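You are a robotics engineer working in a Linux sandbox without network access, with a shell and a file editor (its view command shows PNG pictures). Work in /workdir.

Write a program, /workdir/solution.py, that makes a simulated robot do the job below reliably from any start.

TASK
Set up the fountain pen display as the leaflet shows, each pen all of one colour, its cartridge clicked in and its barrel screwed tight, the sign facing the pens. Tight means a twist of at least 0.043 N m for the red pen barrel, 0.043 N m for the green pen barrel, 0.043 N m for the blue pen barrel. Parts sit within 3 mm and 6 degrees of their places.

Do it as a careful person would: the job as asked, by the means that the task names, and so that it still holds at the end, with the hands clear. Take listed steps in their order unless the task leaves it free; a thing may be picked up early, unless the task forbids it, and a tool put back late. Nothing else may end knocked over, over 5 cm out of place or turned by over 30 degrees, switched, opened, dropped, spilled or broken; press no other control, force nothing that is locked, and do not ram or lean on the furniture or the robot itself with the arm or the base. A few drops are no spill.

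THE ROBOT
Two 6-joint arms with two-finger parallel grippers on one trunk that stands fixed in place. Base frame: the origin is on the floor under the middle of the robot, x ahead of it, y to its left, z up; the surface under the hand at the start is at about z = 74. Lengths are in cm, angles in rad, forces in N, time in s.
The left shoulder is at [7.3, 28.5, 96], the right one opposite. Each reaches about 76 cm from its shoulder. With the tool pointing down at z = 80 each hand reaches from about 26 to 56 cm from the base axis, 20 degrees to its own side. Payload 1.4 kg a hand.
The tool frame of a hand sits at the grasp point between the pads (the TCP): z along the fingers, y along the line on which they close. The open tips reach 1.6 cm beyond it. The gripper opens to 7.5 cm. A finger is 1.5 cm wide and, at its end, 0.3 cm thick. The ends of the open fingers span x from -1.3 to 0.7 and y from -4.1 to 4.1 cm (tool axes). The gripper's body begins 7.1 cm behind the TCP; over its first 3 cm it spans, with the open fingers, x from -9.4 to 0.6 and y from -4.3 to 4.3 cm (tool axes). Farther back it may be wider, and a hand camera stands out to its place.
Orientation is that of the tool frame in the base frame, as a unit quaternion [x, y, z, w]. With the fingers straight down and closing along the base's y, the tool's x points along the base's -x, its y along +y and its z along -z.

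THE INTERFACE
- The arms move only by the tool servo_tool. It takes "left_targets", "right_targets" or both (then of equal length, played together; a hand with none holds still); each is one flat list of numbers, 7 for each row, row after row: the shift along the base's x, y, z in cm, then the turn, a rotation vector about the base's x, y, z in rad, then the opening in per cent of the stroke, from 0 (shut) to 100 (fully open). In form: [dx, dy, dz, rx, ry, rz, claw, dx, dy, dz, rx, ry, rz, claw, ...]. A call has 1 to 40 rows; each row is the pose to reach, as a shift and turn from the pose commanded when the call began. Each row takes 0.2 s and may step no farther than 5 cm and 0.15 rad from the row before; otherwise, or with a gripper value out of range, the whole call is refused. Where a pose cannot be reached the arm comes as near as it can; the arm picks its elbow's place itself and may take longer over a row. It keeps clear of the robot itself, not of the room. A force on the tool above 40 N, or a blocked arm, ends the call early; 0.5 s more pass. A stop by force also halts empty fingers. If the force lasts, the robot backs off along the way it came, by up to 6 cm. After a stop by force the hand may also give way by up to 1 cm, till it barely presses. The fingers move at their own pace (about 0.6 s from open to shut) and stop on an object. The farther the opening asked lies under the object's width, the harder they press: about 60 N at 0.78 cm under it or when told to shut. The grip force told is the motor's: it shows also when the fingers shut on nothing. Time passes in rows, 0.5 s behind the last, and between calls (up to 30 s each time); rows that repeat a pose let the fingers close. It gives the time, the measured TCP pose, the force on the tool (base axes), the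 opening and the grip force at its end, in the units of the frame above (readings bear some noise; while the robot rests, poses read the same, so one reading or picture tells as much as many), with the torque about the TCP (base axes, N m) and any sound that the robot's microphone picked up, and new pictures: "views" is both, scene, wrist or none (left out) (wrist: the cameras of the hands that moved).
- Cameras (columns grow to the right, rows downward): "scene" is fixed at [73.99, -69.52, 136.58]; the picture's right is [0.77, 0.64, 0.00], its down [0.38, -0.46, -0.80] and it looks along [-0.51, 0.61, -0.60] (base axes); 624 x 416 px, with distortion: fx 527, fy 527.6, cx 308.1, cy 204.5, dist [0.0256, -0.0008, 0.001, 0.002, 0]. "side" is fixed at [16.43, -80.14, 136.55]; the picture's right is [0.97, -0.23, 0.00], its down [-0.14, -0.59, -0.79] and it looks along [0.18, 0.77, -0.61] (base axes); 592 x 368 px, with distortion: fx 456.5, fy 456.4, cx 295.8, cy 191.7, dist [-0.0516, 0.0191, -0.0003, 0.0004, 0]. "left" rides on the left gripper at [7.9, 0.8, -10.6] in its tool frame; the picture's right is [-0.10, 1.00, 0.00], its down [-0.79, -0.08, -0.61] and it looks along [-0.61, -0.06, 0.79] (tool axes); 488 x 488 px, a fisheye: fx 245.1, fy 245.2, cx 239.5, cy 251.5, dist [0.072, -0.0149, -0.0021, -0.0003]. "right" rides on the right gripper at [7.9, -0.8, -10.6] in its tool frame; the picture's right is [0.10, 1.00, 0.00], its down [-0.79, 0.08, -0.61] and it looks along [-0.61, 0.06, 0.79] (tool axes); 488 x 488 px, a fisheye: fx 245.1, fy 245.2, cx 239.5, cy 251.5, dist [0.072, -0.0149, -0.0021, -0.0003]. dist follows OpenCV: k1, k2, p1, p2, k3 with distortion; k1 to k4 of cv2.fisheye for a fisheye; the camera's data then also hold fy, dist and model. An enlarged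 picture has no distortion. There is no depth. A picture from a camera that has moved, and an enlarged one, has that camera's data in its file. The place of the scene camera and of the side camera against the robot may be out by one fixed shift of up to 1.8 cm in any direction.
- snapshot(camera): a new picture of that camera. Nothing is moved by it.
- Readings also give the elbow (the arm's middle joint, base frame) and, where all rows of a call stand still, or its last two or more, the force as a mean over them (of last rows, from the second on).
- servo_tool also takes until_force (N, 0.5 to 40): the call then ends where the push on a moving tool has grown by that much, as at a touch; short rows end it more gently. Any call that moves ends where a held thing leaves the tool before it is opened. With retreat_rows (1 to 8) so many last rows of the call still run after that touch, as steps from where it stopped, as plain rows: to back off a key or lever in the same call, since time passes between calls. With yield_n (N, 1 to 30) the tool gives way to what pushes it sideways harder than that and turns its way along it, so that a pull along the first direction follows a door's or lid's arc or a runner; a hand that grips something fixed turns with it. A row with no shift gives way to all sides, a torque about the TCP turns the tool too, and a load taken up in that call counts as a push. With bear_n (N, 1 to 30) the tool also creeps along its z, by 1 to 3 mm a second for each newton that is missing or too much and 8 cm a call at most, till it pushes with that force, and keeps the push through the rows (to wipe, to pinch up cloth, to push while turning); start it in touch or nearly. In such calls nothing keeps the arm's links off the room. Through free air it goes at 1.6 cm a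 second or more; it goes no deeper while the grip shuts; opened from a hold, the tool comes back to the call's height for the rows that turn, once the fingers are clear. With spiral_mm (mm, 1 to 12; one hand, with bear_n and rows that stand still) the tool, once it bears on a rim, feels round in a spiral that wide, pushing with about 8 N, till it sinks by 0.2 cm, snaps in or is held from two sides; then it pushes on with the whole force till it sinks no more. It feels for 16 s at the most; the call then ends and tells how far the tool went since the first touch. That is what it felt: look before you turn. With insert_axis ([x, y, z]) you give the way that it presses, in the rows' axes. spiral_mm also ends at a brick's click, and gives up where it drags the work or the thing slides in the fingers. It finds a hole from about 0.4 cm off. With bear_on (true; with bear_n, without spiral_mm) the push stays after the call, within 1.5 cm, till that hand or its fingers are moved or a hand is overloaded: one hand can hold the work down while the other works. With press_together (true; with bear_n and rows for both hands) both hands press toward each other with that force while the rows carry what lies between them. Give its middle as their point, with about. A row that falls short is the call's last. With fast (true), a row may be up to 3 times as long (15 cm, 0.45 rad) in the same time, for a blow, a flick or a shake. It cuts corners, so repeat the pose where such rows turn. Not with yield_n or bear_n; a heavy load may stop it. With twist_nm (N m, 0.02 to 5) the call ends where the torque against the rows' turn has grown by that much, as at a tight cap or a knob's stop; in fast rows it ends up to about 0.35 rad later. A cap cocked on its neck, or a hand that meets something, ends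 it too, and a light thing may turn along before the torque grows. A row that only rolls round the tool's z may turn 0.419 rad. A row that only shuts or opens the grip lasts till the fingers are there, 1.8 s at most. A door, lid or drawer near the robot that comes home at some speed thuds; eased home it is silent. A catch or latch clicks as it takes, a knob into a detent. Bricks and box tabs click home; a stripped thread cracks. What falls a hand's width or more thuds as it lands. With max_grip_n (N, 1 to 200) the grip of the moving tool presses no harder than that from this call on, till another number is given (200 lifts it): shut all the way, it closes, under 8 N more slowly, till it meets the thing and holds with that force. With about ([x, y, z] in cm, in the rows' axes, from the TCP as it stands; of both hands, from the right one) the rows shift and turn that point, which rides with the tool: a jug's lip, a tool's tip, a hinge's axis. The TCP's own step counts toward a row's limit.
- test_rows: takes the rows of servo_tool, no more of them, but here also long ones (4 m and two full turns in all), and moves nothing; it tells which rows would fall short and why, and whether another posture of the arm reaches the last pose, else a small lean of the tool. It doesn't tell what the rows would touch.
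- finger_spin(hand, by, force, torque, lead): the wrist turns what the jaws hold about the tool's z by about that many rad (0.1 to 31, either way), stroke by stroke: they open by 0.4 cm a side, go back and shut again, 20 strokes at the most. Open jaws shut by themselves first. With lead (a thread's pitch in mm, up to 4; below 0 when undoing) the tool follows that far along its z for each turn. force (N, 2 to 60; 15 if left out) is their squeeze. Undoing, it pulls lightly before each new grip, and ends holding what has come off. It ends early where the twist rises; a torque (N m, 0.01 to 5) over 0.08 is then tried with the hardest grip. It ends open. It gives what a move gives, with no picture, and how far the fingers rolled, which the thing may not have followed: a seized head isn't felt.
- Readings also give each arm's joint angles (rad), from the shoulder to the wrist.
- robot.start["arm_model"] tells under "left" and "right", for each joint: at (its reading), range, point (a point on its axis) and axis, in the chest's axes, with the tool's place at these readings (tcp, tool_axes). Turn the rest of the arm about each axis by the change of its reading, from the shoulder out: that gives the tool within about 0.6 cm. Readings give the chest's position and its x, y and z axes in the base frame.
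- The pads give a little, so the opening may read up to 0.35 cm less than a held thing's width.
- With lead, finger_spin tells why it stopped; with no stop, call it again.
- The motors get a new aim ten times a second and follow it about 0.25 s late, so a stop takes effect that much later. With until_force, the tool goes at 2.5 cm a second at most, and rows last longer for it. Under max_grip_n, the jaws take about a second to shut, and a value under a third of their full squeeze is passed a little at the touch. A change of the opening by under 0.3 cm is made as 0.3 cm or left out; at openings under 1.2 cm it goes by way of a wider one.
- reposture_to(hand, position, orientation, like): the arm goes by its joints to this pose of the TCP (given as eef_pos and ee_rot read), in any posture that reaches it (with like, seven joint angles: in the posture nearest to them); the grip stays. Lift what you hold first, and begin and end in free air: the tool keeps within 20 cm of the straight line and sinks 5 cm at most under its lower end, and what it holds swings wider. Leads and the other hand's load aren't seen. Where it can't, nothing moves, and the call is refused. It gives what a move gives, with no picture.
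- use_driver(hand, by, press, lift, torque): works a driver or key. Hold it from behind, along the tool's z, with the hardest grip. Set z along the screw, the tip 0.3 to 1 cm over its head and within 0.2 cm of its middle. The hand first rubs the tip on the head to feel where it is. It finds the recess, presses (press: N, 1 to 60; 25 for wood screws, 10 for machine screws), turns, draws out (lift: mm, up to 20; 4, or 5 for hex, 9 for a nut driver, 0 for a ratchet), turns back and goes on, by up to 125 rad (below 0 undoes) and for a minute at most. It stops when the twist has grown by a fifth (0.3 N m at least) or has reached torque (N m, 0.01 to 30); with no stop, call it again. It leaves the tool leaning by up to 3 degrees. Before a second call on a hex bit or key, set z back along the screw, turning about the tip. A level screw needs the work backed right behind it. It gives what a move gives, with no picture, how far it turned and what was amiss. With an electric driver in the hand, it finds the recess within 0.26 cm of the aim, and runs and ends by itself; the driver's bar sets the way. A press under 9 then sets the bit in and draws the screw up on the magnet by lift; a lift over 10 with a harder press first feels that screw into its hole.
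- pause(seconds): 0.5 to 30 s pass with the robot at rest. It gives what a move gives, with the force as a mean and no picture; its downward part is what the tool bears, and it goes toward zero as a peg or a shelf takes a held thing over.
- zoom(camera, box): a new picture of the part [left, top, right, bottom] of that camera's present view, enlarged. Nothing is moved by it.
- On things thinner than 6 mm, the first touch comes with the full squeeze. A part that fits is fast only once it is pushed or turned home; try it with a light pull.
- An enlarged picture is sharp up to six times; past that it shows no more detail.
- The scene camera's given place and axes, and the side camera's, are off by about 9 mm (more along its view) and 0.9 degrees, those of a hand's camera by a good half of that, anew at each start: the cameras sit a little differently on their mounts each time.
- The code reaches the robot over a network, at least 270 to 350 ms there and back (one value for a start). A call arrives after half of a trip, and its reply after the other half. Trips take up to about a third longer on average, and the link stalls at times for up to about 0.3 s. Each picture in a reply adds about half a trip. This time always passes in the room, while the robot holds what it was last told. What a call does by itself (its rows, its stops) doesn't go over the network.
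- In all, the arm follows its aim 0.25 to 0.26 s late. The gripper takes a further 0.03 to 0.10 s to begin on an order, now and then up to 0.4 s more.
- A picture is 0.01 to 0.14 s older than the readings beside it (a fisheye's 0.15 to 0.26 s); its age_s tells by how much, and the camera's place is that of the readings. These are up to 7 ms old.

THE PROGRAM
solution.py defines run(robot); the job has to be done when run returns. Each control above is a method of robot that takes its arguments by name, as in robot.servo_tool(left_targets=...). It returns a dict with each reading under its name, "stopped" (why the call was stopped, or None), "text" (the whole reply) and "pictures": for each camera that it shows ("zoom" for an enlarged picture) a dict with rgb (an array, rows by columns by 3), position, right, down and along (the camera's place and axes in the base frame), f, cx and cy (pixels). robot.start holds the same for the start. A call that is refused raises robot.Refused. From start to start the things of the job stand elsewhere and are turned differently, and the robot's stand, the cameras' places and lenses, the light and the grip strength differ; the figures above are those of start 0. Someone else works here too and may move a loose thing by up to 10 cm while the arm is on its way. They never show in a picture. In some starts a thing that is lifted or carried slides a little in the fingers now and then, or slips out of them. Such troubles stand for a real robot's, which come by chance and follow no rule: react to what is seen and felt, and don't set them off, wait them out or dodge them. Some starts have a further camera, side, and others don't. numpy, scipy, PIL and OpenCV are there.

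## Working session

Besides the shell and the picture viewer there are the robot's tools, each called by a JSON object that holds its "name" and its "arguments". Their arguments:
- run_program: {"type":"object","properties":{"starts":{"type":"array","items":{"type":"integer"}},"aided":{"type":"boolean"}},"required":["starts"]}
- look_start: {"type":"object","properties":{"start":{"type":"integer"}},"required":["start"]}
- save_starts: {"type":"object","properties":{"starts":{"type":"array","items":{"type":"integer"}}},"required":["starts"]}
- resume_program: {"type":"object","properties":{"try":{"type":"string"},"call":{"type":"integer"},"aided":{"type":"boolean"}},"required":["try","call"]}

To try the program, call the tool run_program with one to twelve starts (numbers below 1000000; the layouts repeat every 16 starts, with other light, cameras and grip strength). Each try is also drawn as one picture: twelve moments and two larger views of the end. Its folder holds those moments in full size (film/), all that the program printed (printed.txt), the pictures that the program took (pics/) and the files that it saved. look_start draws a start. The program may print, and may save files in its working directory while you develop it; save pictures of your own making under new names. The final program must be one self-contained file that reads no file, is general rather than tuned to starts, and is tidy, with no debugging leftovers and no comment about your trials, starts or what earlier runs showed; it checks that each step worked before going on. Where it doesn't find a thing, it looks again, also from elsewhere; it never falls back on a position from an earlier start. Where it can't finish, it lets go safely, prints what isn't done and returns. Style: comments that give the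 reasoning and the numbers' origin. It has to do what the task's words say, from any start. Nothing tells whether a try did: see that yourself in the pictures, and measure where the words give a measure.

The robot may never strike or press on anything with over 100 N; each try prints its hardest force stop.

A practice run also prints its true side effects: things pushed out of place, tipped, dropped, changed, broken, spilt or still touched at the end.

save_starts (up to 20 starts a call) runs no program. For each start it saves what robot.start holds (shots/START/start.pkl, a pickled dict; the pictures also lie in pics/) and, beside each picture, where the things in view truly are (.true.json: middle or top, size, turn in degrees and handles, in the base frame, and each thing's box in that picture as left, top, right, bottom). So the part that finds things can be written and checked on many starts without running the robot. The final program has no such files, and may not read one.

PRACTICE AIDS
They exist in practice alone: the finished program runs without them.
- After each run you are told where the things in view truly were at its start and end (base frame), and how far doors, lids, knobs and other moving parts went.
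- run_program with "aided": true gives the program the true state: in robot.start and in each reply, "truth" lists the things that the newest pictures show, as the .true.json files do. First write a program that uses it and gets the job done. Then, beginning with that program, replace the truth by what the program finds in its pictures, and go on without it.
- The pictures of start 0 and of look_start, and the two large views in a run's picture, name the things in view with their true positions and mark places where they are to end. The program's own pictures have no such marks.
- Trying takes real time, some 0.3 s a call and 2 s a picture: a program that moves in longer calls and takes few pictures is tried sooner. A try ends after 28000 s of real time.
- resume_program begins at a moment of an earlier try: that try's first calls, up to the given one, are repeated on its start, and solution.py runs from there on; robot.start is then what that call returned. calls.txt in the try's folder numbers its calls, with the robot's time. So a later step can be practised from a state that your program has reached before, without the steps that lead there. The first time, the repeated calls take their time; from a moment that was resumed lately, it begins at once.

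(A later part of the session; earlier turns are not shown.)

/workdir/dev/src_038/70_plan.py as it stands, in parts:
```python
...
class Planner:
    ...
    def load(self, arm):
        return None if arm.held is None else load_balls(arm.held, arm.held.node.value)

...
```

```bash
cd /workdir && cat src/80_skills.py
```

```text
# ----------------------------------------------------------------------------------------------
# Picking parts up, passing them from hand to hand, and setting them in place.
# ----------------------------------------------------------------------------------------------


class Hands(Lookout):
    def close_in(self, arm, goal, back, look, within):
        """Bring the tool to goal(), which shifts as look() improves the belief."""
        for attempt in range(4):
            target = goal()
            arm.come_down(target, back)
            if attempt and (arm.pose() - target)[:3, 3] @ unit(back) > 1.1:
                raise Trouble(f"something is in the way of the {arm.name} hand")
            look()
            miss = goal()[:3, 3] - arm.pose()[:3, 3]
            along = miss @ unit(back)
            if norm(miss - along * unit(back)) < within and abs(along) < 0.3:
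                return
        if norm(miss) > 0.6:
            raise Trouble(f"the {arm.name} hand does not get to where it aims")

    def insist_on(self, arm, part, wide=False):
        """Look at a part with the hand's camera, first with the block that it stands in if `wide`.
        It must not be missing."""
        block = [part.parent] if wide and isinstance(part.parent, Thing) else []
        if self.look(arm, block + [part], margin=7.0 if block else 2.0)[-1] is False and not self.seen_anyhow(part):
            raise Trouble(f"the {part.name} is not where it was")

    def shut_on(self, arm, part, grip):
        """Grip a part, and take it to lie between the pads."""
        arm.grip(0, 15 if grip.makeshift else part.squeeze)
        # Held askew by its slot, the sign keeps the fingers apart till it is lifted.
        spare = 1.0 if grip.makeshift else max(0.3, grip.span - 0.1) if isinstance(part, Sign) else 0.3
        if not -0.4 < arm.gap - grip.width < spare:
            raise Trouble(f"the {arm.name} hand shut to {arm.gap:.2f} cm on the {part.name}")
        T = inv(arm.pose()) @ part.pose()
        T = about(PAD, pose(swing(T[:3, :3] @ part.face(T[1, :3], grip.width), EY))) @ T
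        T[1, 3] = 0
        arm.held, roll = part, 0.1 if part.lies() else 0.02
        self.world.put(part, arm, T, np.zeros((6, 6)))
        self.world.belief.loosen(part.node, part.play(0.12) + variances(0, 0, 0, 0, 0, roll))

    def let_go(self, arm, spare=1.4):
        arm.held = None
        arm.grip(arm.gap + spare)

    def reach_for(self, arm, part, grip, opening):
        """Bring the open fingers down round a part. Returns how far up they are free of it again."""
        def goal(height):
            return shift(z=height) @ self.planner.open_pose(part, grip, opening)

        self.park(self.world.other(arm))
        arm.opening, planned = opening, goal(0)
        over = part.corners()[:, 2].max() + 0.4 + lowest_tip(planned, opening, -EZ)
        self.travel(arm, arm.solve(goal(over + 3.5))[0])
        self.insist_on(arm, part, wide=True)
        if (part.parent is None and norm((goal(0) - planned)[:3, 3]) > 0.25
                and np.isinf(self.planner.rate_picks(arm, part, [grip], opening)[0])):
            raise Trouble(f"seen from near, the {part.name} needs another grip")
        self.planner.tried.append((arm, planned))
        self.close_in(arm, lambda: goal(over), 1.6 * EZ, lambda: self.insist_on(arm, part), (opening - grip.span) / 6)
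        if part.lies():
            # The table sets the depth: the fingertips rest on it with about a newton.
            arm.move(shift(z=-0.4) @ part.grip_frame() @ grip.entry, 0.4, free=False)
        else:
            arm.move(goal(0), 0.5)
        return over

    def pick(self, arm, part, grip, opening):
        """Pick a part up from where it rests."""
        over = self.reach_for(arm, part, grip, opening)
        holder, inside, low, sag = part.parent, part.node.value, arm.pose(), arm.sag.copy()
        self.shut_on(arm, part, grip)
        arm.move(shift(z=over + 2.5) @ arm.pose(), 0.5)
        self.check_hold(arm)
        if holder in self.world.blocks() and self.hangs_on(holder, part, inside):
            arm.sag = sag
            arm.move(low, 0.4, free=False)
            self.let_go(arm)
            self.world.put(part, holder, inside, holder.play(0.05))
            raise Trouble(f"the {part.name} has jammed in the {holder.name}")

    def hangs_on(self, holder, part, inside):
        """Whether a holder has come up with the part that stood in it at `inside`. If it is missed
        in its place, it may as well have been turned a little."""
        world, arm, rest = self.world, part.parent, holder.pose()
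        if self.look(arm, [holder])[0] is not False:
            return False
        world.put(holder, None, part.pose() @ inv(inside), carried(inv(inside), variances(0.1, 0.1, 0.2, 0.08, 0.08, 0.04)))
        hangs = self.look(arm, [holder])[0]
        world.put(holder, None, rest, holder.doubt(rest, 1, 0.1))
        return bool(hangs)

    def rise(self, arm, part):
        """Take the open fingers up off a part."""
        here = arm.pose()
        height = part.corners()[:, 2].max() + 1.5 + lowest_tip(here, arm.gap, -EZ)
        # Stretched out, the arm may be able to rise only as it draws back.
        goals = [shift(*-back * unit(here[:2, 2]), height) @ here for back in (0, 1.5, 3)] + [here @ shift(z=-height - 1)]
        arm.move(max(goals, key=lambda goal: min(arm.solve(goal)[1], 0.02)), 0.5)

    def check_hold(self, arm):
        """See how a part lies in the hand, as it may have slid."""
        part = arm.held
        if arm.gap < 0.15:
            raise Trouble(f"the {part.name} has slipped out of the hand")
        self.world.belief.loosen(part.node, part.play(0.05))
        self.insist_on(arm, part)
        if isinstance(part, Sign):
            self.look_from_afar(part)

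    def look_from_afar(self, sign):
        """A hand's camera sees the sign edge on, which leaves much to the fixed cameras."""
        for eye in self.world.fixed:
            self.look(eye, [sign], margin=3.0)

    def hand_over(self, giver, part, wanted):
        """Pass a part to the other hand, in a grip of the `wanted` kinds. False if the hands find no way to meet."""
        taker, planner = self.world.other(giver), self.planner
        meetings = planner.meetings(part.node.value, giver.gap, part, wanted)
        self.park(taker)
        for angles, grip in itertools.islice(planner.handovers(giver, part, part.node.value, giver.gap, meetings), 0, 120, 15):
            def goal(back):
                return part.pose() @ grip.T @ shift(z=-back)

            self.travel(giver, angles)
            planner.tried.append((giver, giver.pose()))
            self.check_hold(giver)
            taker.opening = grip.width + 1.4
            over = 0.4 + lowest_tip(grip.T, 0, -EZ) + part.boxes[-1][2][2]
            close, room = taker.solve(np.array([goal(back) for back in np.linspace(over + 4, -0.5, 4)]))
            # The part may have been seen to lie otherwise than was planned.
            if room.min() > 0 and planner.clearance(taker, close, taker.opening, planner.obstacles(), None, True).min() > 1:
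                way = self.way(taker, close[0])
                if taker.can_follow(np.vstack([way, close])):
                    break
        else:
            return False
        taker.follow(way)
        self.check_hold(giver)
        self.insist_on(taker, part)
        self.close_in(taker, lambda: goal(over), -1.6 * goal(0)[:3, 2], lambda: self.insist_on(taker, part), 0.15)
        self.close_in(taker, lambda: goal(0), -(over + 0.6) * goal(0)[:3, 2], lambda: self.insist_on(taker, part), 0.12)
        self.shut_on(taker, part, grip)
        self.let_go(giver, 1.0)
        giver.move(giver.pose() @ shift(z=-5), 0.5)
        self.check_hold(taker)
        return True

    def lay_down(self, arm):
        """Put what a hand holds on a free part of the table."""
        part = arm.held
        self.park(self.world.other(arm))
        self.travel(arm, arm.solve(shift(z=4) @ self.planner.free_place(arm, part))[0])
        self.check_hold(arm)
        arm.move(shift(z=TABLE - 0.3 - part.corners()[:, 2].min()) @ arm.pose(), 0.4, free=False)
        self.let_go(arm)
        self.world.attach(part, None)
        self.rise(arm, part)
        if not (part.rest and self.sees(part)):
            self.find([part])

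    def shove(self, arm, block, start, way):
        """Push a block aside with the shut fingers. The arm is soft, so it pushes the harder the more it lags."""
        def goal(distance, height=0.0):
            return shift(*(RUN_UP + distance) * way + height * EZ) @ block.pose() @ before

        before, force, gone = inv(block.pose()) @ start, 0.0, -RUN_UP
        self.park(self.world.other(arm))
        self.planner.tried.append((arm, start))
        arm.opening = 0
        self.travel(arm, arm.solve(goal(gone, 6))[0])
        if self.look(arm, [block])[0] is False and self.track(block):
            raise Trouble(f"the {block.name} is not where it was")
        arm.move(goal(gone), 0.5)
        if (arm.pose() - goal(gone))[2, 3] > 1.1:
            raise Trouble(f"something is in the way of the {arm.name} hand")
        block.shoved = True
        while gone < SHOVE - 0.25 and force < 15:
            aim = min(gone + 0.9, SHOVE)
            arm.push_along(np.array([goal(distance) for distance in np.linspace(gone, aim, 5)[1:]]), force * way,
                           apply(arm.pose(), TIP * EZ))
            gone = (arm.pose() - goal(0))[:3, 3] @ way
            force = max(force + 1.2 * (aim - gone), 0)
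        arm.move(goal(gone - 1.5), 0.4, free=False)
        arm.move(goal(gone - 1.5, 6), 0.5)
        self.world.put(block, None, shift(*max(gone, 0) * way) @ block.pose(), block.doubt(HERE, 0.6, 0.08))
        self.park(arm)
        self.track(block)

    def fetch(self, part):
        """Get a part into a hand that can set it in place. Returns that arm."""
        world, planner = self.world, self.planner
        for _ in range(5):
            if part.parent not in world.arms:
                plan = planner.shoving(part) if part.known and part.lies() else None
                if plan is not None:
                    self.shove(*plan)
                plan = planner.fetching(part) if part.known else None
                if plan is None:
                    raise OutOfReach(f"no hand can get at the {part.name}")
                self.pick(*plan)
                if plan[2].makeshift:
                    self.lay_down(part.parent)
                    continue
            arm = part.parent
            if part.held_by_end() and planner.best_seat(arm, part) is not None:
                return arm
            if not (self.hand_over(arm, part, planner.placings(world.other(arm), part))
                    or self.hand_over(arm, part, {grip.kind: grip.cost for grip in part.passing_grips})):
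                if isinstance(part, Sign):  # lying flat, it could not be picked up again
                    break
                self.lay_down(arm)
        raise Trouble(f"no hand gets a good hold of the {part.name}")

    def sight(self, arm, part, wide):
        """See a held part and its seat together."""
        world = self.world
        things = [world.stand] + [thing for thing in self.planner.bases(part)[1:] if thing is not world.stand] + [part]
        points = np.vstack([part.corners(), apply(part.place(), part.entry * EZ)])
        seen = self.look(arm, things, points, 6.0 if wide else 2.0)
        if seen[0] is False:
            raise Trouble("the stand is not where it was")
        if seen[-1] is False and not self.seen_anyhow(part):
            raise Trouble(f"the {part.name} is not where it was")
        if wide:
            for eye in world.fixed:
                self.look(eye, things, points, 4.0)

    def set_in(self, arm, part):
        """Lower a held part into its seat, as far as it goes lightly."""
        self.park(self.world.other(arm))
        if not part.turn_for(self.planner.best_seat(arm, part)):
            raise Trouble(f"the {arm.name} hand cannot set the {part.name} in place")
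        self.planner.tried.append((arm, part.tool_over(0)))
        self.travel(arm, arm.solve(part.tool_over(part.clear + 2.5))[0])
        self.check_hold(arm)
        self.sight(arm, part, True)
        if isinstance(part, Rod):
            part.clicked, part.turns_made = False, 0.0
            self.land(arm, part)
            self.settle(arm, part)
        else:
            self.slide_in(arm, part)

    def land(self, arm, rod):
        """Bring a rod down on the rim of its close fit, or with luck into that."""
        self.close_in(arm, lambda: rod.tool_over(rod.clear + 0.5), 1.5 * EZ, lambda: self.sight(arm, rod, True), 0.12)
        if isinstance(rod, Barrel):
            # With the cartridge inside it there is no room to swerve.
            arm.move(rod.tool_over(rod.clear - 0.9), 0.3, free=False)
            if rod.offset()[2] > rod.clear - 0.4:
                raise Trouble(f"the {rod.name} rests on the cartridge")
            arm.move(rod.tool_over(rod.entry - 0.2), 0.3, free=False)
            return
        if rod.clear > rod.entry:
            self.close_in(arm, lambda: rod.tool_over(rod.entry + 0.4), 1.3 * EZ, lambda: self.sight(arm, rod, False), 0.08)
        # Held up by the rim, a tilted hand slides off sideways, so it is aimed only just under it.
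        arm.come_down(rod.tool_over(rod.entry - 0.2), 1.4 * EZ, free=False)

    def probe(self, arm, rod):
        """Press lightly, and see whether a rod has gone in past the rim."""
        arm.press([1, 2, 3, 3], rod.pose()[:3, 3])
        self.world.belief.loosen(rod.node, rod.play(0.04))
        self.sight(arm, rod, True)
        if abs(rod.offset()[2] - rod.entry) < 0.25:
            self.world.touch(rod, rod.entry - 0.03)
        return rod.sunk()

    def settle(self, arm, rod):
        """A rod's chamfer catches from about a millimetre off, which is as well as the arm can aim.
        So it is worked about on the rim, under two newtons, till it drops in."""
        aim = np.zeros(2)
        for attempt in itertools.count():
            if self.probe(arm, rod):
                return
            off = rod.offset()
            if attempt == 7 or norm(off[:2]) > 0.7 or off[2] > rod.entry + 0.5:
                raise Trouble(f"the {rod.name} does not go into its place")
            if isinstance(rod, Cartridge) and attempt % 2:
                self.land(arm, rod)
            elif not (isinstance(rod, Nib) and attempt % 2 and self.wriggle(arm, rod)):
                # Where the last aim has left it shows how far the hand falls beside its aim.
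                aim = np.clip(aim - 0.6 * off[:2], -0.4, 0.4)
                if isinstance(rod, Barrel):
                    self.scrub(arm, rod, aim, attempt)
                else:
                    self.stir(arm, rod, aim, off)

    @staticmethod
    def stir(arm, rod, aim, off):
        """Three turns of a spiral that starts on the side where the rod stands and ends at the aim."""
        part = np.linspace(0, 1, 31)[1:]
        angle, radius = 6 * math.pi * part + math.atan2(off[1], off[0]), 0.28 * np.minimum(4 * part, 4 * (1 - part) / 3)
        arm.push_along(np.array([shift(*aim + r * np.array([math.cos(a), math.sin(a)])) @ rod.tool_over(off[2])
                                 for a, r in zip(angle, radius)]), -2 * EZ, rod.pose()[:3, 3])

    @staticmethod
    def scrub(arm, barrel, aim, attempt):
        """The cartridge inside a barrel keeps it within 2 mm of the middle. Pushed to and fro against
        that, each time along another line, it passes over the middle."""
        part, T = np.linspace(0, 1, 37)[1:], barrel.tool_over(barrel.offset()[2])
        angle = 2.1 * np.floor(2.999 * part) + 0.5 * attempt
        ways = np.sin(6 * math.pi * part)[:, None] * np.c_[np.cos(angle), np.sin(angle), np.zeros(len(part))]
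        ways[:, :2] += aim / 0.3
        arm.push_along(np.array([shift(*0.3 * way) @ T for way in ways]), 1.5 * ways - 2 * EZ, barrel.pose()[:3, 3])

    def wriggle(self, arm, nib):
        """A hexagon has five degrees of play. On the rim it is turned to and fro till it drops, in
        steps so short that it is not wrenched once it has. Tells whether it seems to have."""
        start, point, last = arm.pose(), nib.pose()[:3, 3], 0
        arm.grip(0, 25)
        for angle in (7, 14, 21, 7, -7, -14, -21, -7):
            poses = about(point, spin(2, np.linspace(last, angle, 5)[1:] * DEG)) @ start
            if np.isfinite(self.planner.rate(arm, poses, arm.gap, 0.1, self.planner.bases(nib))).all():
                arm.push_along(poses, -2.5 * EZ, point)
                last = angle
                if nib.offset()[2] < nib.entry - 0.3:
                    return True
        return False

    def slide_in(self, arm, part):
        """A square part has half a millimetre of play and no chamfer. So it leans, dips one corner
        well inside the hole, slides that against the two walls, and is stood up along them."""
        def goal(way, height, inset, leans):
            corner = np.r_[way * part.boxes[0][2][:2], 0]
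            lean = spin(2, way[0] * way[1] * leans[2]) @ spin(0, -way[1] * leans[0]) @ spin(1, way[0] * leans[1])
            return part.place() @ shift(*-way * inset, height) @ about(corner, lean) @ inv(part.node.value)

        def cost(way):
            T = goal(way, part.entry - 0.5, part.inset, part.leans)
            return self.planner.rate(arm, T[None], arm.gap, 2, self.planner.bases(part))[0]

        ways = sorted(map(np.array, itertools.product((-1, 1), repeat=2)), key=cost)
        for way in ([way for way in ways if cost(way) <= cost(ways[0]) + 1.5] * 4)[:4]:
            def hover():
                return goal(way, part.entry + 0.5, part.inset, part.leans)

            self.close_in(arm, hover, 1.5 * EZ, lambda: self.sight(arm, part, True), 0.12)
            arm.come_down(goal(way, part.entry - 0.25, part.inset, part.leans), 1.4 * EZ, free=False)
            # Each stage: rows, depth, what is left of the inset (x, y) and of the leans, force (x, y, down).
            stages = np.array([(0, 0.25, 1, 1, 1, 1, 1, 0, 0, 0), (3, 0.3, 1, 1, 1, 1, 1, 0, 0, 1.5),
                               (7, 0.5, 1, 0, 1, 1, 0, 0, 2.5, 1.5), (6, 0.6, 0, 0, 0.6, 1, 0, 3, 2, 1.5),
                               (7, part.entry, 0, 0, 0.2, 0, 0, 2, 1, 3), (5, part.entry, 0, 0, 0, 0, 0, 0, 0, 4)])
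            rows, place = np.cumsum(stages[:, 0]), part.place()
            steps = np.column_stack([np.interp(np.arange(1, rows[-1] + 1), rows, column) for column in stages.T[1:]])
            arm.push_along(np.array([goal(way, part.entry - s[0], s[1:3] * part.inset, s[3:6] * part.leans) for s in steps]),
                           steps[:, 6:] * np.r_[way, -1] @ place[:3, :3].T, place[:3, 3])
            arm.press([3, 1, 0], place[:3, 3])
            self.world.belief.loosen(part.node, part.play(0.15))
            self.sight(arm, part, True)
            foot = rectangle(0, 0, 0, *part.boxes[0][2][:2])
            misses = apply(inv(part.place()) @ part.pose(), foot) - foot
            if np.linalg.norm(misses, axis=1).max() < 0.6:
                return
            arm.move(shift(z=part.entry + 1 - min(misses[:, 2].min(), 0)) @ arm.pose(), 0.4)
            self.check_hold(arm)
            if self.planner.best_seat(arm, part) is None:  # it has shifted too far in the fingers
                break
        raise Trouble(f"the {part.name} does not go into its place")

    def push_home(self, arm, part):
        """Press a part down in its seat: a cartridge ever harder till it snaps in (at 5 to 25 N)."""
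        point, force, around = part.pose()[:3, 3], 5, self.planner.obstacles(self.planner.bases(part))
        arm.press([3, 4, force, force], point)
        # The wrist bends under the push, which must not bring the hand down on anything.
        while (isinstance(part, Cartridge) and not part.clicked and force < 30
               and self.planner.clearance(arm, arm.angles()[None], arm.gap, around)[0] > 0.2):
            force += 2.5
            arm.press([force - 1, force], point)
            part.pressed += force >= 30
        arm.press(np.r_[np.arange(force, 0, -3.0), 0, 0], point)

    def screw(self, barrel):
        """Screw a barrel tight in strokes about its axis, as few places let a hand stand upright.
        Returns the arm that did it."""
        nib = barrel.base

        def axis():
            return barrel.seats()[0] @ shift(z=-barrel.THREAD / 2)

        def sweep(a, b, step):
            part = np.linspace(0, 1, 4 + int(abs(b - a) / (step * DEG)))[1:]
            return axis() @ spin(2, a + (b - a) * (0.5 * part + 0.25 * (1 - np.cos(math.pi * part)))) @ grip.T

        def heading():
            return last + wrap(yaw_of(inv(axis()) @ arm.pose() @ inv(grip.T)) - last - 2) + 2

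        arc = self.planner.arc(barrel, axis())
        if arc is None:
            raise Trouble(f"no hand can turn the {barrel.name}")
        arm, grip, first, last = arc
        self.world.put(barrel, nib, inv(nib.pose()) @ axis(), barrel.play(0.1))
        self.reach_for(arm, barrel, Grip(spin(2, first) @ grip.T, grip.width, 0), grip.width + 1.4)
        # The stop lies at nearly twice the 0.043 N m asked for. The joints' friction can set it off too,
        # so it counts only at the thread's end, and must come in two strokes running. Under 20 N
        # the pads slip at about 0.14 N m, well before the nib unit is wrenched round in its socket.
        stops, barrel.turns_made = 0, min(barrel.turns_made, 2.9)
        while stops < 2 or barrel.turns_made < 3.1:
            if barrel.turns_made > 6:
                raise Trouble(f"the {barrel.name} does not get tight")
            if arm.opening == 0:
                arm.grip(grip.width + 1.4)
                arm.follow(arm.solve(sweep(heading(), first, 6))[0])
            arm.grip(0, 20 if barrel.turns_made < 3.7 else 28)
            if abs(arm.gap - grip.width) > 0.3:
                raise Trouble(f"the {barrel.name} is not between the fingers")
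            stop = {"twist_nm": 0.08} if barrel.turns_made + (first - last) / (2 * math.pi) > 2.8 else {}
            arm.push_along(sweep(first, last, 5), -2 * EZ, axis()[:3, 3], **stop)
            stops = stops + 1 if arm.reply["stopped"] else 0
            barrel.turns_made += max((first - heading()) / (2 * math.pi), 0.02)
        # The nib unit has been turned to the end of its five degrees of play, and is eased off that.
        arm.follow(arm.solve(sweep(heading(), heading() + 5 * DEG, 2))[0], free=False)
        self.let_go(arm)
        self.rise(arm, barrel)
        return arm
```

```bash
cd /workdir && cat src/70_plan.py
```

```text
# ----------------------------------------------------------------------------------------------
# Planning: which poses are free, and how to get from one to another.
# ----------------------------------------------------------------------------------------------

TABLE_TOP = [(HERE, (5, -90, 60), (110, 90, TABLE))]
# The robot's deck, post and shoulders, as large as its own guard takes them to be.
TRUNK = [(HERE, (-20, -45, 77), (16.8, 45, 87)), (HERE, (-6, -5, 87), (5, 5, 150)),
         (HERE, (0, 23, 87), (13, 37, 100)), (HERE, (0, -37, 87), (13, -23, 100))]
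UPPER_ARM = len(LIMBS[1])
ALL_LIMBS = sum(map(len, LIMBS.values()))
HARD = 7  # a pick that costs more has to be made blind, or by a makeshift grip
# A block may be pushed aside once, well short of the 5 cm by which it may end out of place.
SHOVE, RUN_UP = 3.2, 1.3


def ball_gaps(a, a_radii, b, b_radii):
    """The least gap between two sets of balls, or between stacks of such sets."""
    a, b = (np.asarray(p - (40, 0, 90), np.float32) for p in (a, b))
    square = (a * a).sum(-1)[..., :, None] + (b * b).sum(-1)[..., None, :] - 2 * a @ np.swapaxes(b, -1, -2)
    return (np.sqrt(np.maximum(square, 0)) - np.float32(a_radii[:, None] + b_radii)).min(axis=(-1, -2))


def load_balls(thing, T):
    """Balls that fill a thing held at T in the tool frame."""
    balls = np.vstack([fill(low, high, max(1.3, np.subtract(high, low).min() / 2.1)) for _, low, high in thing.boxes])
    return np.c_[apply(T, balls[:, :3]), balls[:, 3]]


class Planner:
    def __init__(self, world):
        self.world, self.random, self.unexplored = world, np.random.default_rng(0), []
        self.tried = []  # (arm, tool pose): after a trouble, other poses are preferred to these

    def obstacles(self, ignore=(), table=TABLE_TOP):
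        things = self.world.known([*ignore, *(arm.held for arm in self.world.arms)])
        return Boxes(table + TRUNK + self.unexplored + [box for thing in things for box in thing.placed_boxes()])

    def load(self, arm):
        return None if arm.held is None else load_balls(arm.held, arm.held.node.value)

    def clearance(self, arm, angles, gap, boxes, load=None, alone=False):
        """How far the arm stays from the boxes, from itself and from the other arm, for each posture."""
        centres, radii = arm.balls(angles, gap, load)
        room = (boxes.distance(centres[:, :-UPPER_ARM]) - radii[:-UPPER_ARM]).min(axis=1)
        # The camera and what the hand holds can swing against the arm's own long links.
        own = ball_gaps(centres[:, :-ALL_LIMBS - 7], radii[:-ALL_LIMBS - 7], centres[:, -UPPER_ARM - 2:], radii[-UPPER_ARM - 2:])
        own = np.minimum(own, ball_gaps(centres[:, -ALL_LIMBS - 5:-ALL_LIMBS - 4], radii[-ALL_LIMBS - 5:-ALL_LIMBS - 4],
                                        centres[:, -ALL_LIMBS + 2:], radii[-ALL_LIMBS + 2:]))
        room = np.minimum(room, own + 1.0)
        if not alone:
            other = self.world.other(arm)
            room = np.minimum(room, ball_gaps(centres, radii, *other.balls(other.angles(), other.gap, self.load(other))))
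        return room

    def rate(self, arm, poses, gap, lift, touched, spare=0.02):
        """A cost for working at each tool pose, coming down on it from `lift` above; infinite where
        the joints have not `spare` rad left. The hand may come close to the table and to `touched`."""
        stations = [arm.solve(shift(z=height) @ poses) for height in np.linspace(0, lift, 2 + int(lift / 3))]
        room = np.minimum(stations[0][1], np.min([room for _, room in stations[1:]], axis=0) + 0.02)
        cost, ok = np.full(len(poses), np.inf), room > spare
        if ok.any():
            centres, radii = arm.balls(stations[0][0][ok], gap)
            close = Boxes(TABLE_TOP + [box for thing in touched[1:] for box in thing.placed_boxes()])
            ok[ok] = (close.distance(centres) - radii).min(axis=1) > 0
        if ok.any():
            boxes = self.obstacles(touched, [])
            clear = np.min([self.clearance(arm, angles[ok], gap, boxes, None, True) for angles, _ in stations], axis=0)
            # The last bit of room is dear, since a part never lies in the hand quite as planned.
            cost[ok] = np.where(clear > 0, np.interp(room[ok], (-0.05, 0.08, 0.2), (9, 1, 0))
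                                + np.interp(clear, (0, 0.3, 0.6, 1), (4.5, 1, 0.3, 0)), np.inf)
        return cost + self.staleness(arm, poses)

    def staleness(self, arm, poses):
        """A cost for tool poses that are like one that has been tried."""
        return sum(1.2 * np.exp(-np.square((poses - T)[:, :3] / (0.5, 0.5, 0.5, 4)).sum(axis=(1, 2)))
                   for used, T in self.tried if used is arm)

    def rate_picks(self, arm, part, grips, opening):
        touched = [part] + ([] if part.parent is None else [part.parent])
        poses = np.array([self.open_pose(part, grip, opening) for grip in grips])
        # A hand that cannot see the part on its way down may miss it by a centimetre, which is
        # too much for a makeshift grip.
        blind = self.obstacles([part], []).hide((shift(z=3) @ poses @ arm.mount.value)[:, :3, 3], part.middle(), -0.1)
        return self.rate(arm, poses, opening, 5, touched) + blind * np.where([grip.makeshift for grip in grips], 9, 3)

    def picks(self, arm, part):
        """The best way to pick a part up in each kind of grip, as (cost, grip, opening to come with), best first."""
        grips, found = part.pick_grips(), {}
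        # Where a wall is near, the fingers come with less to spare, at the risk of brushing the part.
        for (spare, risk), span in itertools.product(((1.5, 0), (0.9, 0.6), (0.5, 1.6)), {grip.span for grip in grips}):
            some = [grip for grip in grips if grip.span == span and found.get(grip.kind, (np.inf,))[0] > grip.cost + risk + 0.3]
            if some:
                for grip, cost in zip(some, self.rate_picks(arm, part, some, span + spare)):
                    if cost + grip.cost + risk < found.get(grip.kind, (np.inf,))[0]:
                        found[grip.kind] = (cost + grip.cost + risk, grip, span + spare)
        return sorted(found.values(), key=lambda pick: pick[0])

    def hardship(self, part):
        """The cost of the best way to get a firm hold of a part."""
        return min([cost + 5 * grip.makeshift for arm in self.world.arms for cost, grip, _ in self.picks(arm, part)],
                   default=np.inf)

    def shoving(self, part):
        """How to push a block aside that makes a part hard to get at, if that helps enough:
        (arm, block, the tool's pose before it, direction), or None."""
        plans, now, hand = [], self.hardship(part), hand_balls(0)
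        heading, tilt = grid(np.arange(24) * 15 * DEG, np.arange(0, 51, 10) * DEG)
        for block, side in itertools.product(self.world.blocks(), range(4)):
            if now < HARD or block.shoved or Boxes(block.placed_boxes()).distance(part.corners()).min() > 6:
                continue
            rest, (_, low, high) = block.node.value, block.boxes[0]
            way = (rest @ spin(2, side * math.pi / 2))[:3, 0]
            balls = load_balls(block, shift(*SHOVE * way) @ rest)
            around = self.obstacles([part] + [thing for thing in self.world.things if thing.block() is block], [])
            if (around.distance(balls[:, :3]) - balls[:, 3]).min() < -0.1 or self.world.inland(*balls[:, :2].T).min() == 0:
                continue
            # The shut fingers come down before the middle of its side, and should meet that with their tips.
            tip = rest[:3, 3] - (high[side % 2] + RUN_UP) * way + low[2] / 2 * EZ
            poses = placed(aimed(heading, tilt), tip) @ shift(z=-TIP)
            early = RUN_UP - (Boxes(block.placed_boxes()).distance(apply(poses, hand[:, :3])) - hand[:, 3]).min(axis=1)
            poses[:, :3, 3] -= np.outer(early, way)
            costs = 2 * early + np.square(tilt)
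            for stroke in (shift(), shift(*(RUN_UP + SHOVE) * way)):
                block.node.value = stroke @ rest
                costs = costs + np.array([self.rate(arm, stroke @ poses, 0, 6, [None]) for arm in self.world.arms])
            block.node.value = shift(*SHOVE * way) @ rest
            then = self.hardship(part) if np.isfinite(costs).any() else np.inf
            block.node.value = rest
            if then < now - 3:
                arm, k = np.unravel_index(costs.argmin(), costs.shape)
                plans.append((then + costs.min() / 3, self.world.arms[arm], block, poses[k], way))
        return min(plans, key=lambda plan: plan[0])[1:] if plans else None

    @staticmethod
    def open_pose(part, grip, opening):
        """The tool's pose for a grip while the fingers are still open: one may rest on the table."""
        T, floor = part.grip_frame() @ grip.entry, top_of(part.parent if part.lies() else None)
        return shift(z=max(0, floor + 0.05 + lowest_tip(T, opening, -EZ))) @ T

    def bases(self, part):
        """The part, and what it stands on and in once it is in place."""
        inside = [self.world.cartridges[part.colour]] if isinstance(part, Barrel) else []
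        return [part, part.base, self.world.stand] + inside

    def placings(self, arm, part):
        """For each kind of grip with which the arm can set a part in place, the cost of that."""
        best = {}
        for width in {grip.width for grip in part.grips}:
            grips = [grip for grip in part.grips if grip.width == width]
            poses = part.seats()[0] @ np.array([grip.T for grip in grips])
            for grip, cost in zip(grips, self.rate(arm, poses, width + 1, part.clear + 2.5, self.bases(part))):
                if cost + grip.cost < best.get(grip.kind, np.inf):
                    best[grip.kind] = cost + grip.cost
        return best

    def best_seat(self, arm, part):
        """Which of its like seats the held part can best be set in, or None."""
        poses = part.seats() @ inv(part.node.value)
        cost = self.rate(arm, poses, arm.gap + 1, part.clear + 2.5, self.bases(part), -0.015)
        cost += 0.3 * np.square(arm.solve(poses)[0][:, 4:] * (2, 1)).sum(axis=1)
        return int(cost.argmin()) if np.isfinite(cost.min()) else None

    def arc(self, barrel, axis):
        """The widest arc through which a hand can turn a barrel about an upright axis, or None:
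        (arm, grip, heading to start from, heading to end at)."""
        arcs = []
        for arm, grip in itertools.product(self.world.arms, barrel.turning_grips):
            away = apply(inv(axis), arm.chain.base[:3, 3])
            headings = math.atan2(-away[1], -away[0]) + np.arange(-150, 151, 5) * DEG
            costs = self.rate(arm, axis @ spin(2, headings) @ grip.T, grip.width + 1.4, 5, self.bases(barrel))
            for first, count in itertools.product(range(len(costs)), range(4, 31)):
                some = costs[first:first + count + 1]
                if len(some) > count:
                    arcs.append((30 / count + some.max() + 0.5 * grip.cost, arm, grip, headings[first + count], headings[first]))
        cost, *best = min(arcs, key=lambda arc: arc[0])
        return best if np.isfinite(cost) else None

    def meetings(self, held, gap, part, wanted):
        """The grips of the `wanted` kinds, with their costs, by which a part held at `held` in one
        hand can be taken by the other."""
        own, found = hand_balls(gap + 0.8), []
        for grip in part.grips + part.passing_grips:
            beside = held @ grip.T
            # The robot's own guard keeps hands apart that point nearly the same way.
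            if grip.kind in wanted and (beside[2, 2] < math.cos(80 * DEG) or norm(beside[:3, 3]) > 8):
                balls = hand_balls(grip.width + 1.2)
                way = np.array([beside @ shift(z=-back) for back in (0, 2, 5)])
                clear = ball_gaps(apply(way, balls[:, :3]), balls[:, 3], own[:, :3], own[:, 3]).min()
                if clear > 0.2:
                    found.append((wanted[grip.kind] + 2 * max(1.2 - clear, 0) + max(beside[2, 2] + 0.1, 0), grip))
        return sorted(found, key=lambda meeting: meeting[0])

    def fetching(self, part):
        """The best way to pick a part up so that it can be set in place: by this hand, by the other
        one, or after a change of grip. (arm, part, grip, opening), or None."""
        plans, placings = [], {arm: self.placings(arm, part) for arm in self.world.arms}
        for arm in self.world.arms:
            picks = self.picks(arm, part)
            plans += [(cost + placings[arm][grip.kind] - grip.cost / 2, arm, part, grip, opening)
                      for cost, grip, opening in picks if grip.kind in placings[arm]]
            for cost, grip, opening in picks:
                best = min([plan[0] for plan in plans], default=np.inf)
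                if cost + 2 > best:
                    break
                if grip.makeshift or part.passing_grips:
                    plans.append((cost + (5 if grip.makeshift else 14), arm, part, grip, opening))
                meetings = [] if grip.makeshift else self.meetings(inv(grip.T), grip.width, part, placings[self.world.other(arm)])
                if meetings and cost + 2 + meetings[0][0] < best:
                    # So large a part leaves the hands few places to meet, and a slide in the fingers may spoil those.
                    places = self.handovers(arm, part, inv(grip.T), grip.width, meetings)
                    count = len(list(itertools.islice(places, 60))) if isinstance(part, Sign) else 60
                    if count:
                        plans.append((cost + 2 + meetings[0][0] + (60 - count) / 20, arm, part, grip, opening))
        return min(plans, key=lambda plan: plan[0])[1:] if plans else None

    def free_place(self, arm, part):
        """A tool pose at which the held part rests on bare table, as nearly as the hand lets it."""
        x, y, yaw, roll, lean = grid(np.arange(32, 57, 6), arm.chain.base[1, 3] + np.arange(-32, 17, 6),
                                     *[np.arange(8) * math.pi / 4] * 2, np.array([0, 15, 30, 50, 90]) * DEG)
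        poses = spin(2, yaw) @ spin(1, -lean) @ pose(part.resting(0, 0, 0)[:3, :3]) @ spin(2, roll)
        corners = apply(poses, np.vstack([box_corners(low, high) for _, low, high in part.boxes]))
        poses[:, :3, 3] = np.c_[x, y, np.full(len(x), TABLE)] - np.c_[corners.mean(axis=1)[:, :2], corners[..., 2].min(axis=1)]
        tools = poses @ inv(part.node.value)
        around = self.obstacles(table=[]).distance(np.c_[x, y, np.full(len(x), TABLE + 1)])
        cost = (3 * np.abs(lean - part.rest) + np.maximum(8 - around, 0) + 2 * np.maximum(9 - self.world.inland(x, y), 0)
                + 0.02 * np.abs(y - arm.chain.base[1, 3]) + 0.08 * np.abs(x - 40))
        for some in np.array_split(np.argsort(cost), 24):
            total = cost[some] + self.rate(arm, tools[some], arm.gap + 1.4, 4, [part])
            if np.isfinite(total.min()):
                return tools[some[total.argmin()]]
        raise Trouble(f"no place to put the {part.name} down")

    def handovers(self, giver, part, held, gap, meetings):
        """Where the hands can meet: yields the giver's angles and the taker's grip, best first."""
        if not meetings:
            return
        taker, meetings, load = self.world.other(giver), meetings[:60], load_balls(part, held)
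        beside = np.array([held @ grip.T for _, grip in meetings])
        x, y, z, heading, tilt, roll = grid((31, 38, 44, 50), (-10, 0, 10), (82, 88, 94, 100), np.arange(-90, 91, 22.5) * DEG,
                                            np.arange(-15, 91, 15) * DEG, np.arange(-90, 91, 30) * DEG)
        poses = placed(aimed(heading + np.arctan2(y - giver.chain.base[1, 3], x - 6), tilt) @ spin(2, roll), np.c_[x, y, z])
        angles, room = giver.solve(poses)
        poses, angles, room = (v[room > 0.12] for v in (poses, angles, room))
        boxes, options = self.obstacles([part]), []
        # Should the part fall, it is to fall only a little way, and on bare table.
        below = self.obstacles([part], []).distance(poses[:, :3, 3] * (1, 1, 0) + (0, 0, TABLE + 1))
        given = (np.maximum(0.3 - room, 0) * 4 + 0.05 * (poses[:, 2, 3] - 82) + 0.08 * np.maximum(6 - below, 0)
                 + 0.15 * np.maximum(7 - self.world.inland(*poses[:, :2, 3].T), 0) + self.staleness(giver, poses))
        for k, (cost, _) in enumerate(meetings):
            room = np.minimum(taker.solve(poses @ beside[k])[1], taker.solve(poses @ beside[k] @ shift(z=-6))[1])
            total = np.where(room > 0.1, cost + given + np.maximum(0.3 - room, 0) * 4, np.inf)
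            options += [(total[n], n, k) for n in np.argsort(total)[:150] if np.isfinite(total[n])]
        options.sort()
        for first in range(0, len(options), 60):
            _, n, k = (np.array(v) for v in zip(*options[first:first + 60]))
            back = giver.solve(poses[n] @ shift(z=-4))[0]
            ok = np.minimum(self.clearance(giver, angles[n], gap + 1.5, boxes, load, True),
                            self.clearance(giver, back, gap + 1.5, boxes, None, True)) > 1.5
            mine, my_radii = giver.balls(angles[n], gap, load)
            for distance in (0, 6):
                q = taker.solve(poses[n] @ beside[k] @ shift(z=-distance))[0]
                theirs, radii = taker.balls(q, 3.0)
                ok &= self.clearance(taker, q, 3.0, boxes, None, True) > 1.5
                # The robot's guard goes by the joints' readings, which are some centimetres out.
                ok &= (Boxes(TRUNK).distance(taker.balls(taker.readings(q, 2), 3.0)[0][:, :-UPPER_ARM])
                       - radii[:-UPPER_ARM]).min(axis=1) > 3
                ok &= ball_gaps(mine[:, -ALL_LIMBS:], radii[-ALL_LIMBS:], theirs, radii) > 2.5
                ok &= ball_gaps(theirs[:, -ALL_LIMBS:], radii[-ALL_LIMBS:], mine, my_radii) > 2.5
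            for a, b in zip(n[ok], k[ok]):
                yield angles[a], meetings[b][1]

    def route(self, arm, goal):
        """Postures between which the joints can sweep freely, ending at the goal."""
        boxes, load, start = self.obstacles(), self.load(arm), arm.angles()
        gap = max(arm.gap, arm.opening)
        ends = self.clearance(arm, np.array([start, goal]), gap, boxes, load)
        tips = arm.chain.fk(np.array([start, goal]))
        stops = [start, goal]
        for T, way in itertools.product(tips, ((0, 0, 4), (0, 0, 9))):
            for back in (0, 4, 9):
                angles, room = arm.solve(shift(*way) @ T @ shift(z=-back))
                stops += [angles] if room > 0 else []
        for margin, extra in ((2.0, 25), (1.2, 90), (0.5, 200)):
            spots = self.random.uniform((24, -45, 86), (52, 45, 106), (8 * extra, 3))
            angles, room = arm.solve(placed(aimed(*self.random.uniform((-2.6, -0.2), (2.6, 0.9), (8 * extra, 2)).T), spots))
            nodes = np.vstack([stops, angles[room > 0.05][:extra]])
            nodes = np.vstack([nodes[:2], nodes[2:][self.clearance(arm, nodes[2:], gap, boxes, load) > margin]])

            def free(a, b):
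                path = np.linspace(a, b, 3 + int(np.abs(b - a) @ (50, 40, 35, 25, 20, 10) / 1.6))
                # Close to its ends a route need be no freer than they are.
                away = np.linalg.norm(arm.chain.fk(path)[:, None, :3, 3] - tips[:, :3, 3], axis=2)
                need = np.minimum(margin, (ends - 0.1 + 0.15 * away).min(axis=1))
                return bool(np.all(self.clearance(arm, path, gap, boxes, load) >= need))

            length = np.abs(nodes[:, None] - nodes) @ (3, 2, 2, 1, 1, 0.6) + 0.3
            checked = set()
            for _ in range(4 * extra):
                before = dijkstra(length, indices=1, return_predecessors=True)[1]
                if before[0] < 0:
                    break
                way = [0]
                while way[-1] != 1:
                    way.append(before[way[-1]])
                for a, b in zip(way, way[1:]):
                    if (a, b) not in checked and not free(nodes[a], nodes[b]):
                        length[a, b] = length[b, a] = np.inf
                        break
                    checked.add((a, b))
                else:
                    return nodes[way]
        raise Trouble(f"no free way for the {arm.name} arm")

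    def viewpoint(self, arm, point, ignore=(), distance=22, unlike=(), lowest=0, steep=False, bent=False):
        """Angles from which the hand's camera sees a point, or None.

        The view should be near, steep, and from another side than the directions in `unlike`.
        With `bent` the elbow is well bent, so that the joints' errors are easy to tell apart.
        """
        heading, tilt, far, slant = grid(np.arange(-170, 171, 20) * DEG, np.arange(-15, 61, 15) * DEG,
                                         distance * np.array([1, 1.3, 1.7, 2.2]), (-0.35, 0.05))
        R = aimed(heading, tilt)
        # The point is to lie ahead of the fingertips in the picture, where no part of the hand is.
        ray = unit(np.c_[slant, np.zeros(len(slant)), np.ones(len(slant))])
        poses = placed(R, point - np.einsum("nij,nj->ni", R[:, :3, :3], arm.mount.value[:3, 3] + far[:, None] * ray))
        angles, room = arm.solve(poses)
        sight = np.einsum("nij,nj->ni", R[:, :3, :3], ray)
        cost = far / distance + slant + 3 * np.maximum(0.3 - room, 0) + 0.12 * np.abs(angles - arm.angles()).sum(axis=1)
        cost += 6 * (sight[:, 2] + 1) if steep else 2 * np.maximum(sight[:, 2] + 0.8, 0)
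        cost += 20 * bent * np.maximum(0.95 - angles[:, 2] - arm.chain.bend, 0)
        for direction in unlike:
            cost += 6 * np.maximum(sight @ direction - 0.7, 0)
        boxes = self.obstacles()
        hiding = Boxes(TRUNK + [box for thing in self.world.known(ignore) for box in thing.placed_boxes()])
        order = [k for k in np.argsort(cost) if room[k] > 0.03 and poses[k, 2, 3] > lowest and sight[k, 2] < -0.35][:120]
        if order:
            for k, clear in zip(order, self.clearance(arm, angles[order], arm.gap, boxes, self.load(arm))):
                if clear > 2 and not hiding.hide(point[None], point - far[k] * sight[k], 0.2)[0]:
                    return angles[k]
        return None
```

```bash
cd /workdir && cat dev/m1.py && cat dev/L dev/F dev/V && ls runs | tail -30
```

```text
_init,_sur,_per=Job.__init__,Job.survey,Job.persist
def __init__(self,robot): _init(self,robot); DEV.job=self
def survey(self): _sur(self); report(self); save(self,'0')
def persist(self,part):
    if part in self.done: return
    _per(self,part); part in self.done and save(self,str(len(self.done)))
    if DEV.calls>LIMIT: raise Exception('too many calls')
Job.__init__,Job.survey,Job.persist=__init__,survey,persist
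LIMIT=2400
def main(robot):
    _run(robot); finish(DEV.job)
def finish(job):
    for b in job.world.blocks(): job.track(b)
    T=job.world.nib_holder.pose(); print('nib holder at',T[:2,3].round(1),'%.0f'%(yaw_of(T)/DEG))
after(Arm,'anchor',lambda s,r,a: log('ANCHOR',s.name,s.adrift,(10*(s.pose()-s.chain.fk(a))[:3,3]).round(1),np.round(1e3*(s.angles()-a)).astype(int)))
after(Hands,'hangs_on',lambda s,r,*a: r and log('HANGS'))
#!/bin/bash
# dev/L [run] [from-pattern]: the log of a run, short
d=$(ls -d /workdir/runs/${1:-}* | tail -1); echo $d
if [ -n "$2" ]; then sed -n "/$2/,\$p" $d/log.txt; else cat $d/log.txt; fi | grep -v '  = \|^  File\|^    .*[~^]\{3\}\|^    try: return' | sed 's/  */ /g;s/\[ /[/g;s/ \]/]/g;s/\. / /g;s/\.\]/]/g' | cut -c1-170
#!/bin/bash
# dev/F RUN from to : log lines by number
sed -n "$2,$3p" $(ls -d /workdir/runs/$1* | tail -1)/log.txt | grep -v '  = \|sees \(stand\|nib holder\|barrel holder\) [01]\.[89]' | sed 's/  */ /g;s/\[ /[/g;s/ \]/]/g;s/\. / /g;s/\.\]/]/g;s/ su [0-9.]* d / d /;s/ q \[.*//' | cut -c1-140
#!/bin/bash
# dev/V RUN cols scale n1 n2 ... : overlays by call number
d=$(ls -d /workdir/runs/$1* | tail -1); c=$2; s=$3; shift 3; fs=""
for n in "$@"; do fs="$fs $(ls $d/ov/$(printf %04d $n)_*)"; done
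python /workdir/dev/mont.py /workdir/dev/a.png $c x$s $fs
033_start158
034_start156
035_start156
036_start156
037_start156
038_start160
038_start161
038_start162
038_start163
038_start166
038_start167
038_start169
038_start172
038_start174
038_start175
038_start182
038_start188
039_start166
040_start192
040_start193
040_start195
040_start196
040_start197
040_start199
040_start200
040_start202
040_start203
040_start205
040_start206
040_start207
```

```bash
cd /workdir && grep -n "TROUBLE\|CHECKPOINT\|!!" runs/040_start199/log.txt | cut -c1-200; cat runs/040_start199/printed.txt | head -40; python - <<'E'
import json,glob
for r in sorted(glob.glob('runs/0[34]*_start*')):
    out=[]
    for n in ('scene','side'):
        f=sorted(glob.glob(r+'/pics/*_%s.json'%n))
        if f:
            d=json.load(open(f[0]))
            out.append((n,[round(v) for v in d['position']]))
    if r.split('/')[1][:3] in ('036','037','038','040'): print(r,out)
E
```

```text
101:  41   73  CHECKPOINT 0 41
281: 122  225  CHECKPOINT 1 122
401: 179  330  CHECKPOINT 2 179
613: 274  506  CHECKPOINT 3 274
903: 388  664   TROUBLE the red cartridge does not go into its place
1072: 461  758      !! servo_tool None heard: snap
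1076: 463  762      !! servo_tool None right hand out of reach, approached as far as the arm can: row 1 (row 1: the arm is stretched; short by 0.0 cm and 0.052 rad)
1090: 467  764  CHECKPOINT 4 467
1176: 501  816   TROUBLE the right hand does not get to where it aims
1406: 599  946      !! servo_tool None heard: snap
1423: 605  953  CHECKPOINT 5 605
1437: 610  967   TROUBLE something is in the way of the right hand
1546: 655 1027   TROUBLE the right hand does not get to where it aims
1616: 683 1057   TROUBLE the right hand does not get to where it aims
1729: 738 1171      !! servo_tool None heard: snap
1746: 744 1177  CHECKPOINT 6 744
1999: 877 1498     !! servo_tool stopped in row 13 (left hand): the torque grew by the amount asked; the commanded pose is now the measured one 
2005: 881 1507     !! servo_tool stopped in row 5 (left hand): the torque grew by the amount asked; the commanded pose is now the measured one 
2011: 885 1516     !! servo_tool stopped in row 5 (left hand): the torque grew by the amount asked; the commanded pose is now the measured one 
2032: 891 1522  CHECKPOINT 7 891
2053: 901 1547   TROUBLE something is in the way of the right hand
2186: 946 1613   TROUBLE the right hand does not get to where it aims
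2228: 969 1657   TROUBLE the green barrel is not where it was
2559:1135 2049     !! servo_tool stopped in row 6 (left hand): the torque grew by the amount asked; the commanded pose is now the measured one 
2565:1139 2057     !! servo_tool stopped in row 4 (left hand): the torque grew by the amount asked; the commanded pose is now the measured one 
2585:1145 2064  CHECKPOINT 8 1145
2804:1243 2323     !! servo_tool stopped in row 18 (left hand): the torque grew by the amount asked; the commanded pose is now the measured one 
2810:1247 2334     !! servo_tool stopped in row 6 (left hand): the torque grew by the amount asked; the commanded pose is now the measured one 
2831:1253 2341  CHECKPOINT 9 1253
2910:1285 2403   TROUBLE the right hand does not get to where it aims
3065:1362 2518  CHECKPOINT 10 1362
3155:1408 2589  CHECKPOINT 11 1408
Trouble: the red cartridge does not go into its place.
Trouble: the right hand does not get to where it aims.
Trouble: something is in the way of the right hand.
Trouble: the right hand does not get to where it aims.
Trouble: the right hand does not get to where it aims.
Trouble: something is in the way of the right hand.
Trouble: the right hand does not get to where it aims.
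Trouble: the green barrel is not where it was.
Trouble: the right hand does not get to where it aims.
The display is set up.
nib holder at [61.9 22.9] -82
calls 1423 pics 741 t 2604 cpu 150
runs/036_start156 []
runs/037_start156 []
runs/038_start160 [('scene', [50, 55, 156]), ('side', [14, 7, 179])]
runs/038_start161 [('scene', [63, -64, 161]), ('side', [1, 43, 161])]
runs/038_start162 [('scene', [92, 46, 170]), ('side', [-14, -48, 199])]
runs/038_start163 [('scene', [104, -73, 182]), ('side', [4, -48, 164])]
runs/038_start166 [('scene', [22, -60, 165]), ('side', [102, -62, 141])]
runs/038_start167 [('scene', [92, -58, 151]), ('side', [-24, -153, 232])]
runs/038_start169 [('scene', [15, -109, 152]), ('side', [112, 8, 137])]
runs/038_start172 [('scene', [98, -60, 146]), ('side', [-4, -113, 210])]
runs/038_start174 [('scene', [18, -71, 156]), ('side', [112, 21, 143])]
runs/038_start175 [('scene', [95, 29, 150]), ('side', [-39, -105, 189])]
runs/038_start182 [('scene', [33, -62, 164]), ('side', [14, -148, 175])]
runs/038_start188 [('scene', [23, -70, 154]), ('side', [107, -58, 138])]
runs/040_start192 [('scene', [65, -73, 140]), ('side', [-27, -176, 206])]
runs/040_start193 [('scene', [11, -47, 168]), ('side', [15, 42, 168])]
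runs/040_start195 [('scene', [66, -76, 150]), ('side', [22, 57, 148])]
runs/040_start196 [('scene', [74, 52, 148]), ('side', [4, -69, 107])]
runs/040_start197 [('scene', [101, 13, 156]), ('side', [-27, -66, 179])]
runs/040_start199 [('scene', [14, 43, 168]), ('side', [8, -67, 197])]
runs/040_start200 [('scene', [38, 58, 161]), ('side', [105, 11, 152])]
runs/040_start202 [('scene', [76, -46, 166]), ('side', [-2, -30, 166])]
runs/040_start203 [('scene', [101, 39, 142]), ('side', [18, 65, 135])]
runs/040_start205 [('scene', [117, -80, 153]), ('side', [-47, 69, 209])]
runs/040_start206 [('scene', [25, -77, 151]), ('side', [62, 65, 142])]
runs/040_start207 [('scene', [21, -74, 138]), ('side', [4, -135, 179])]
```

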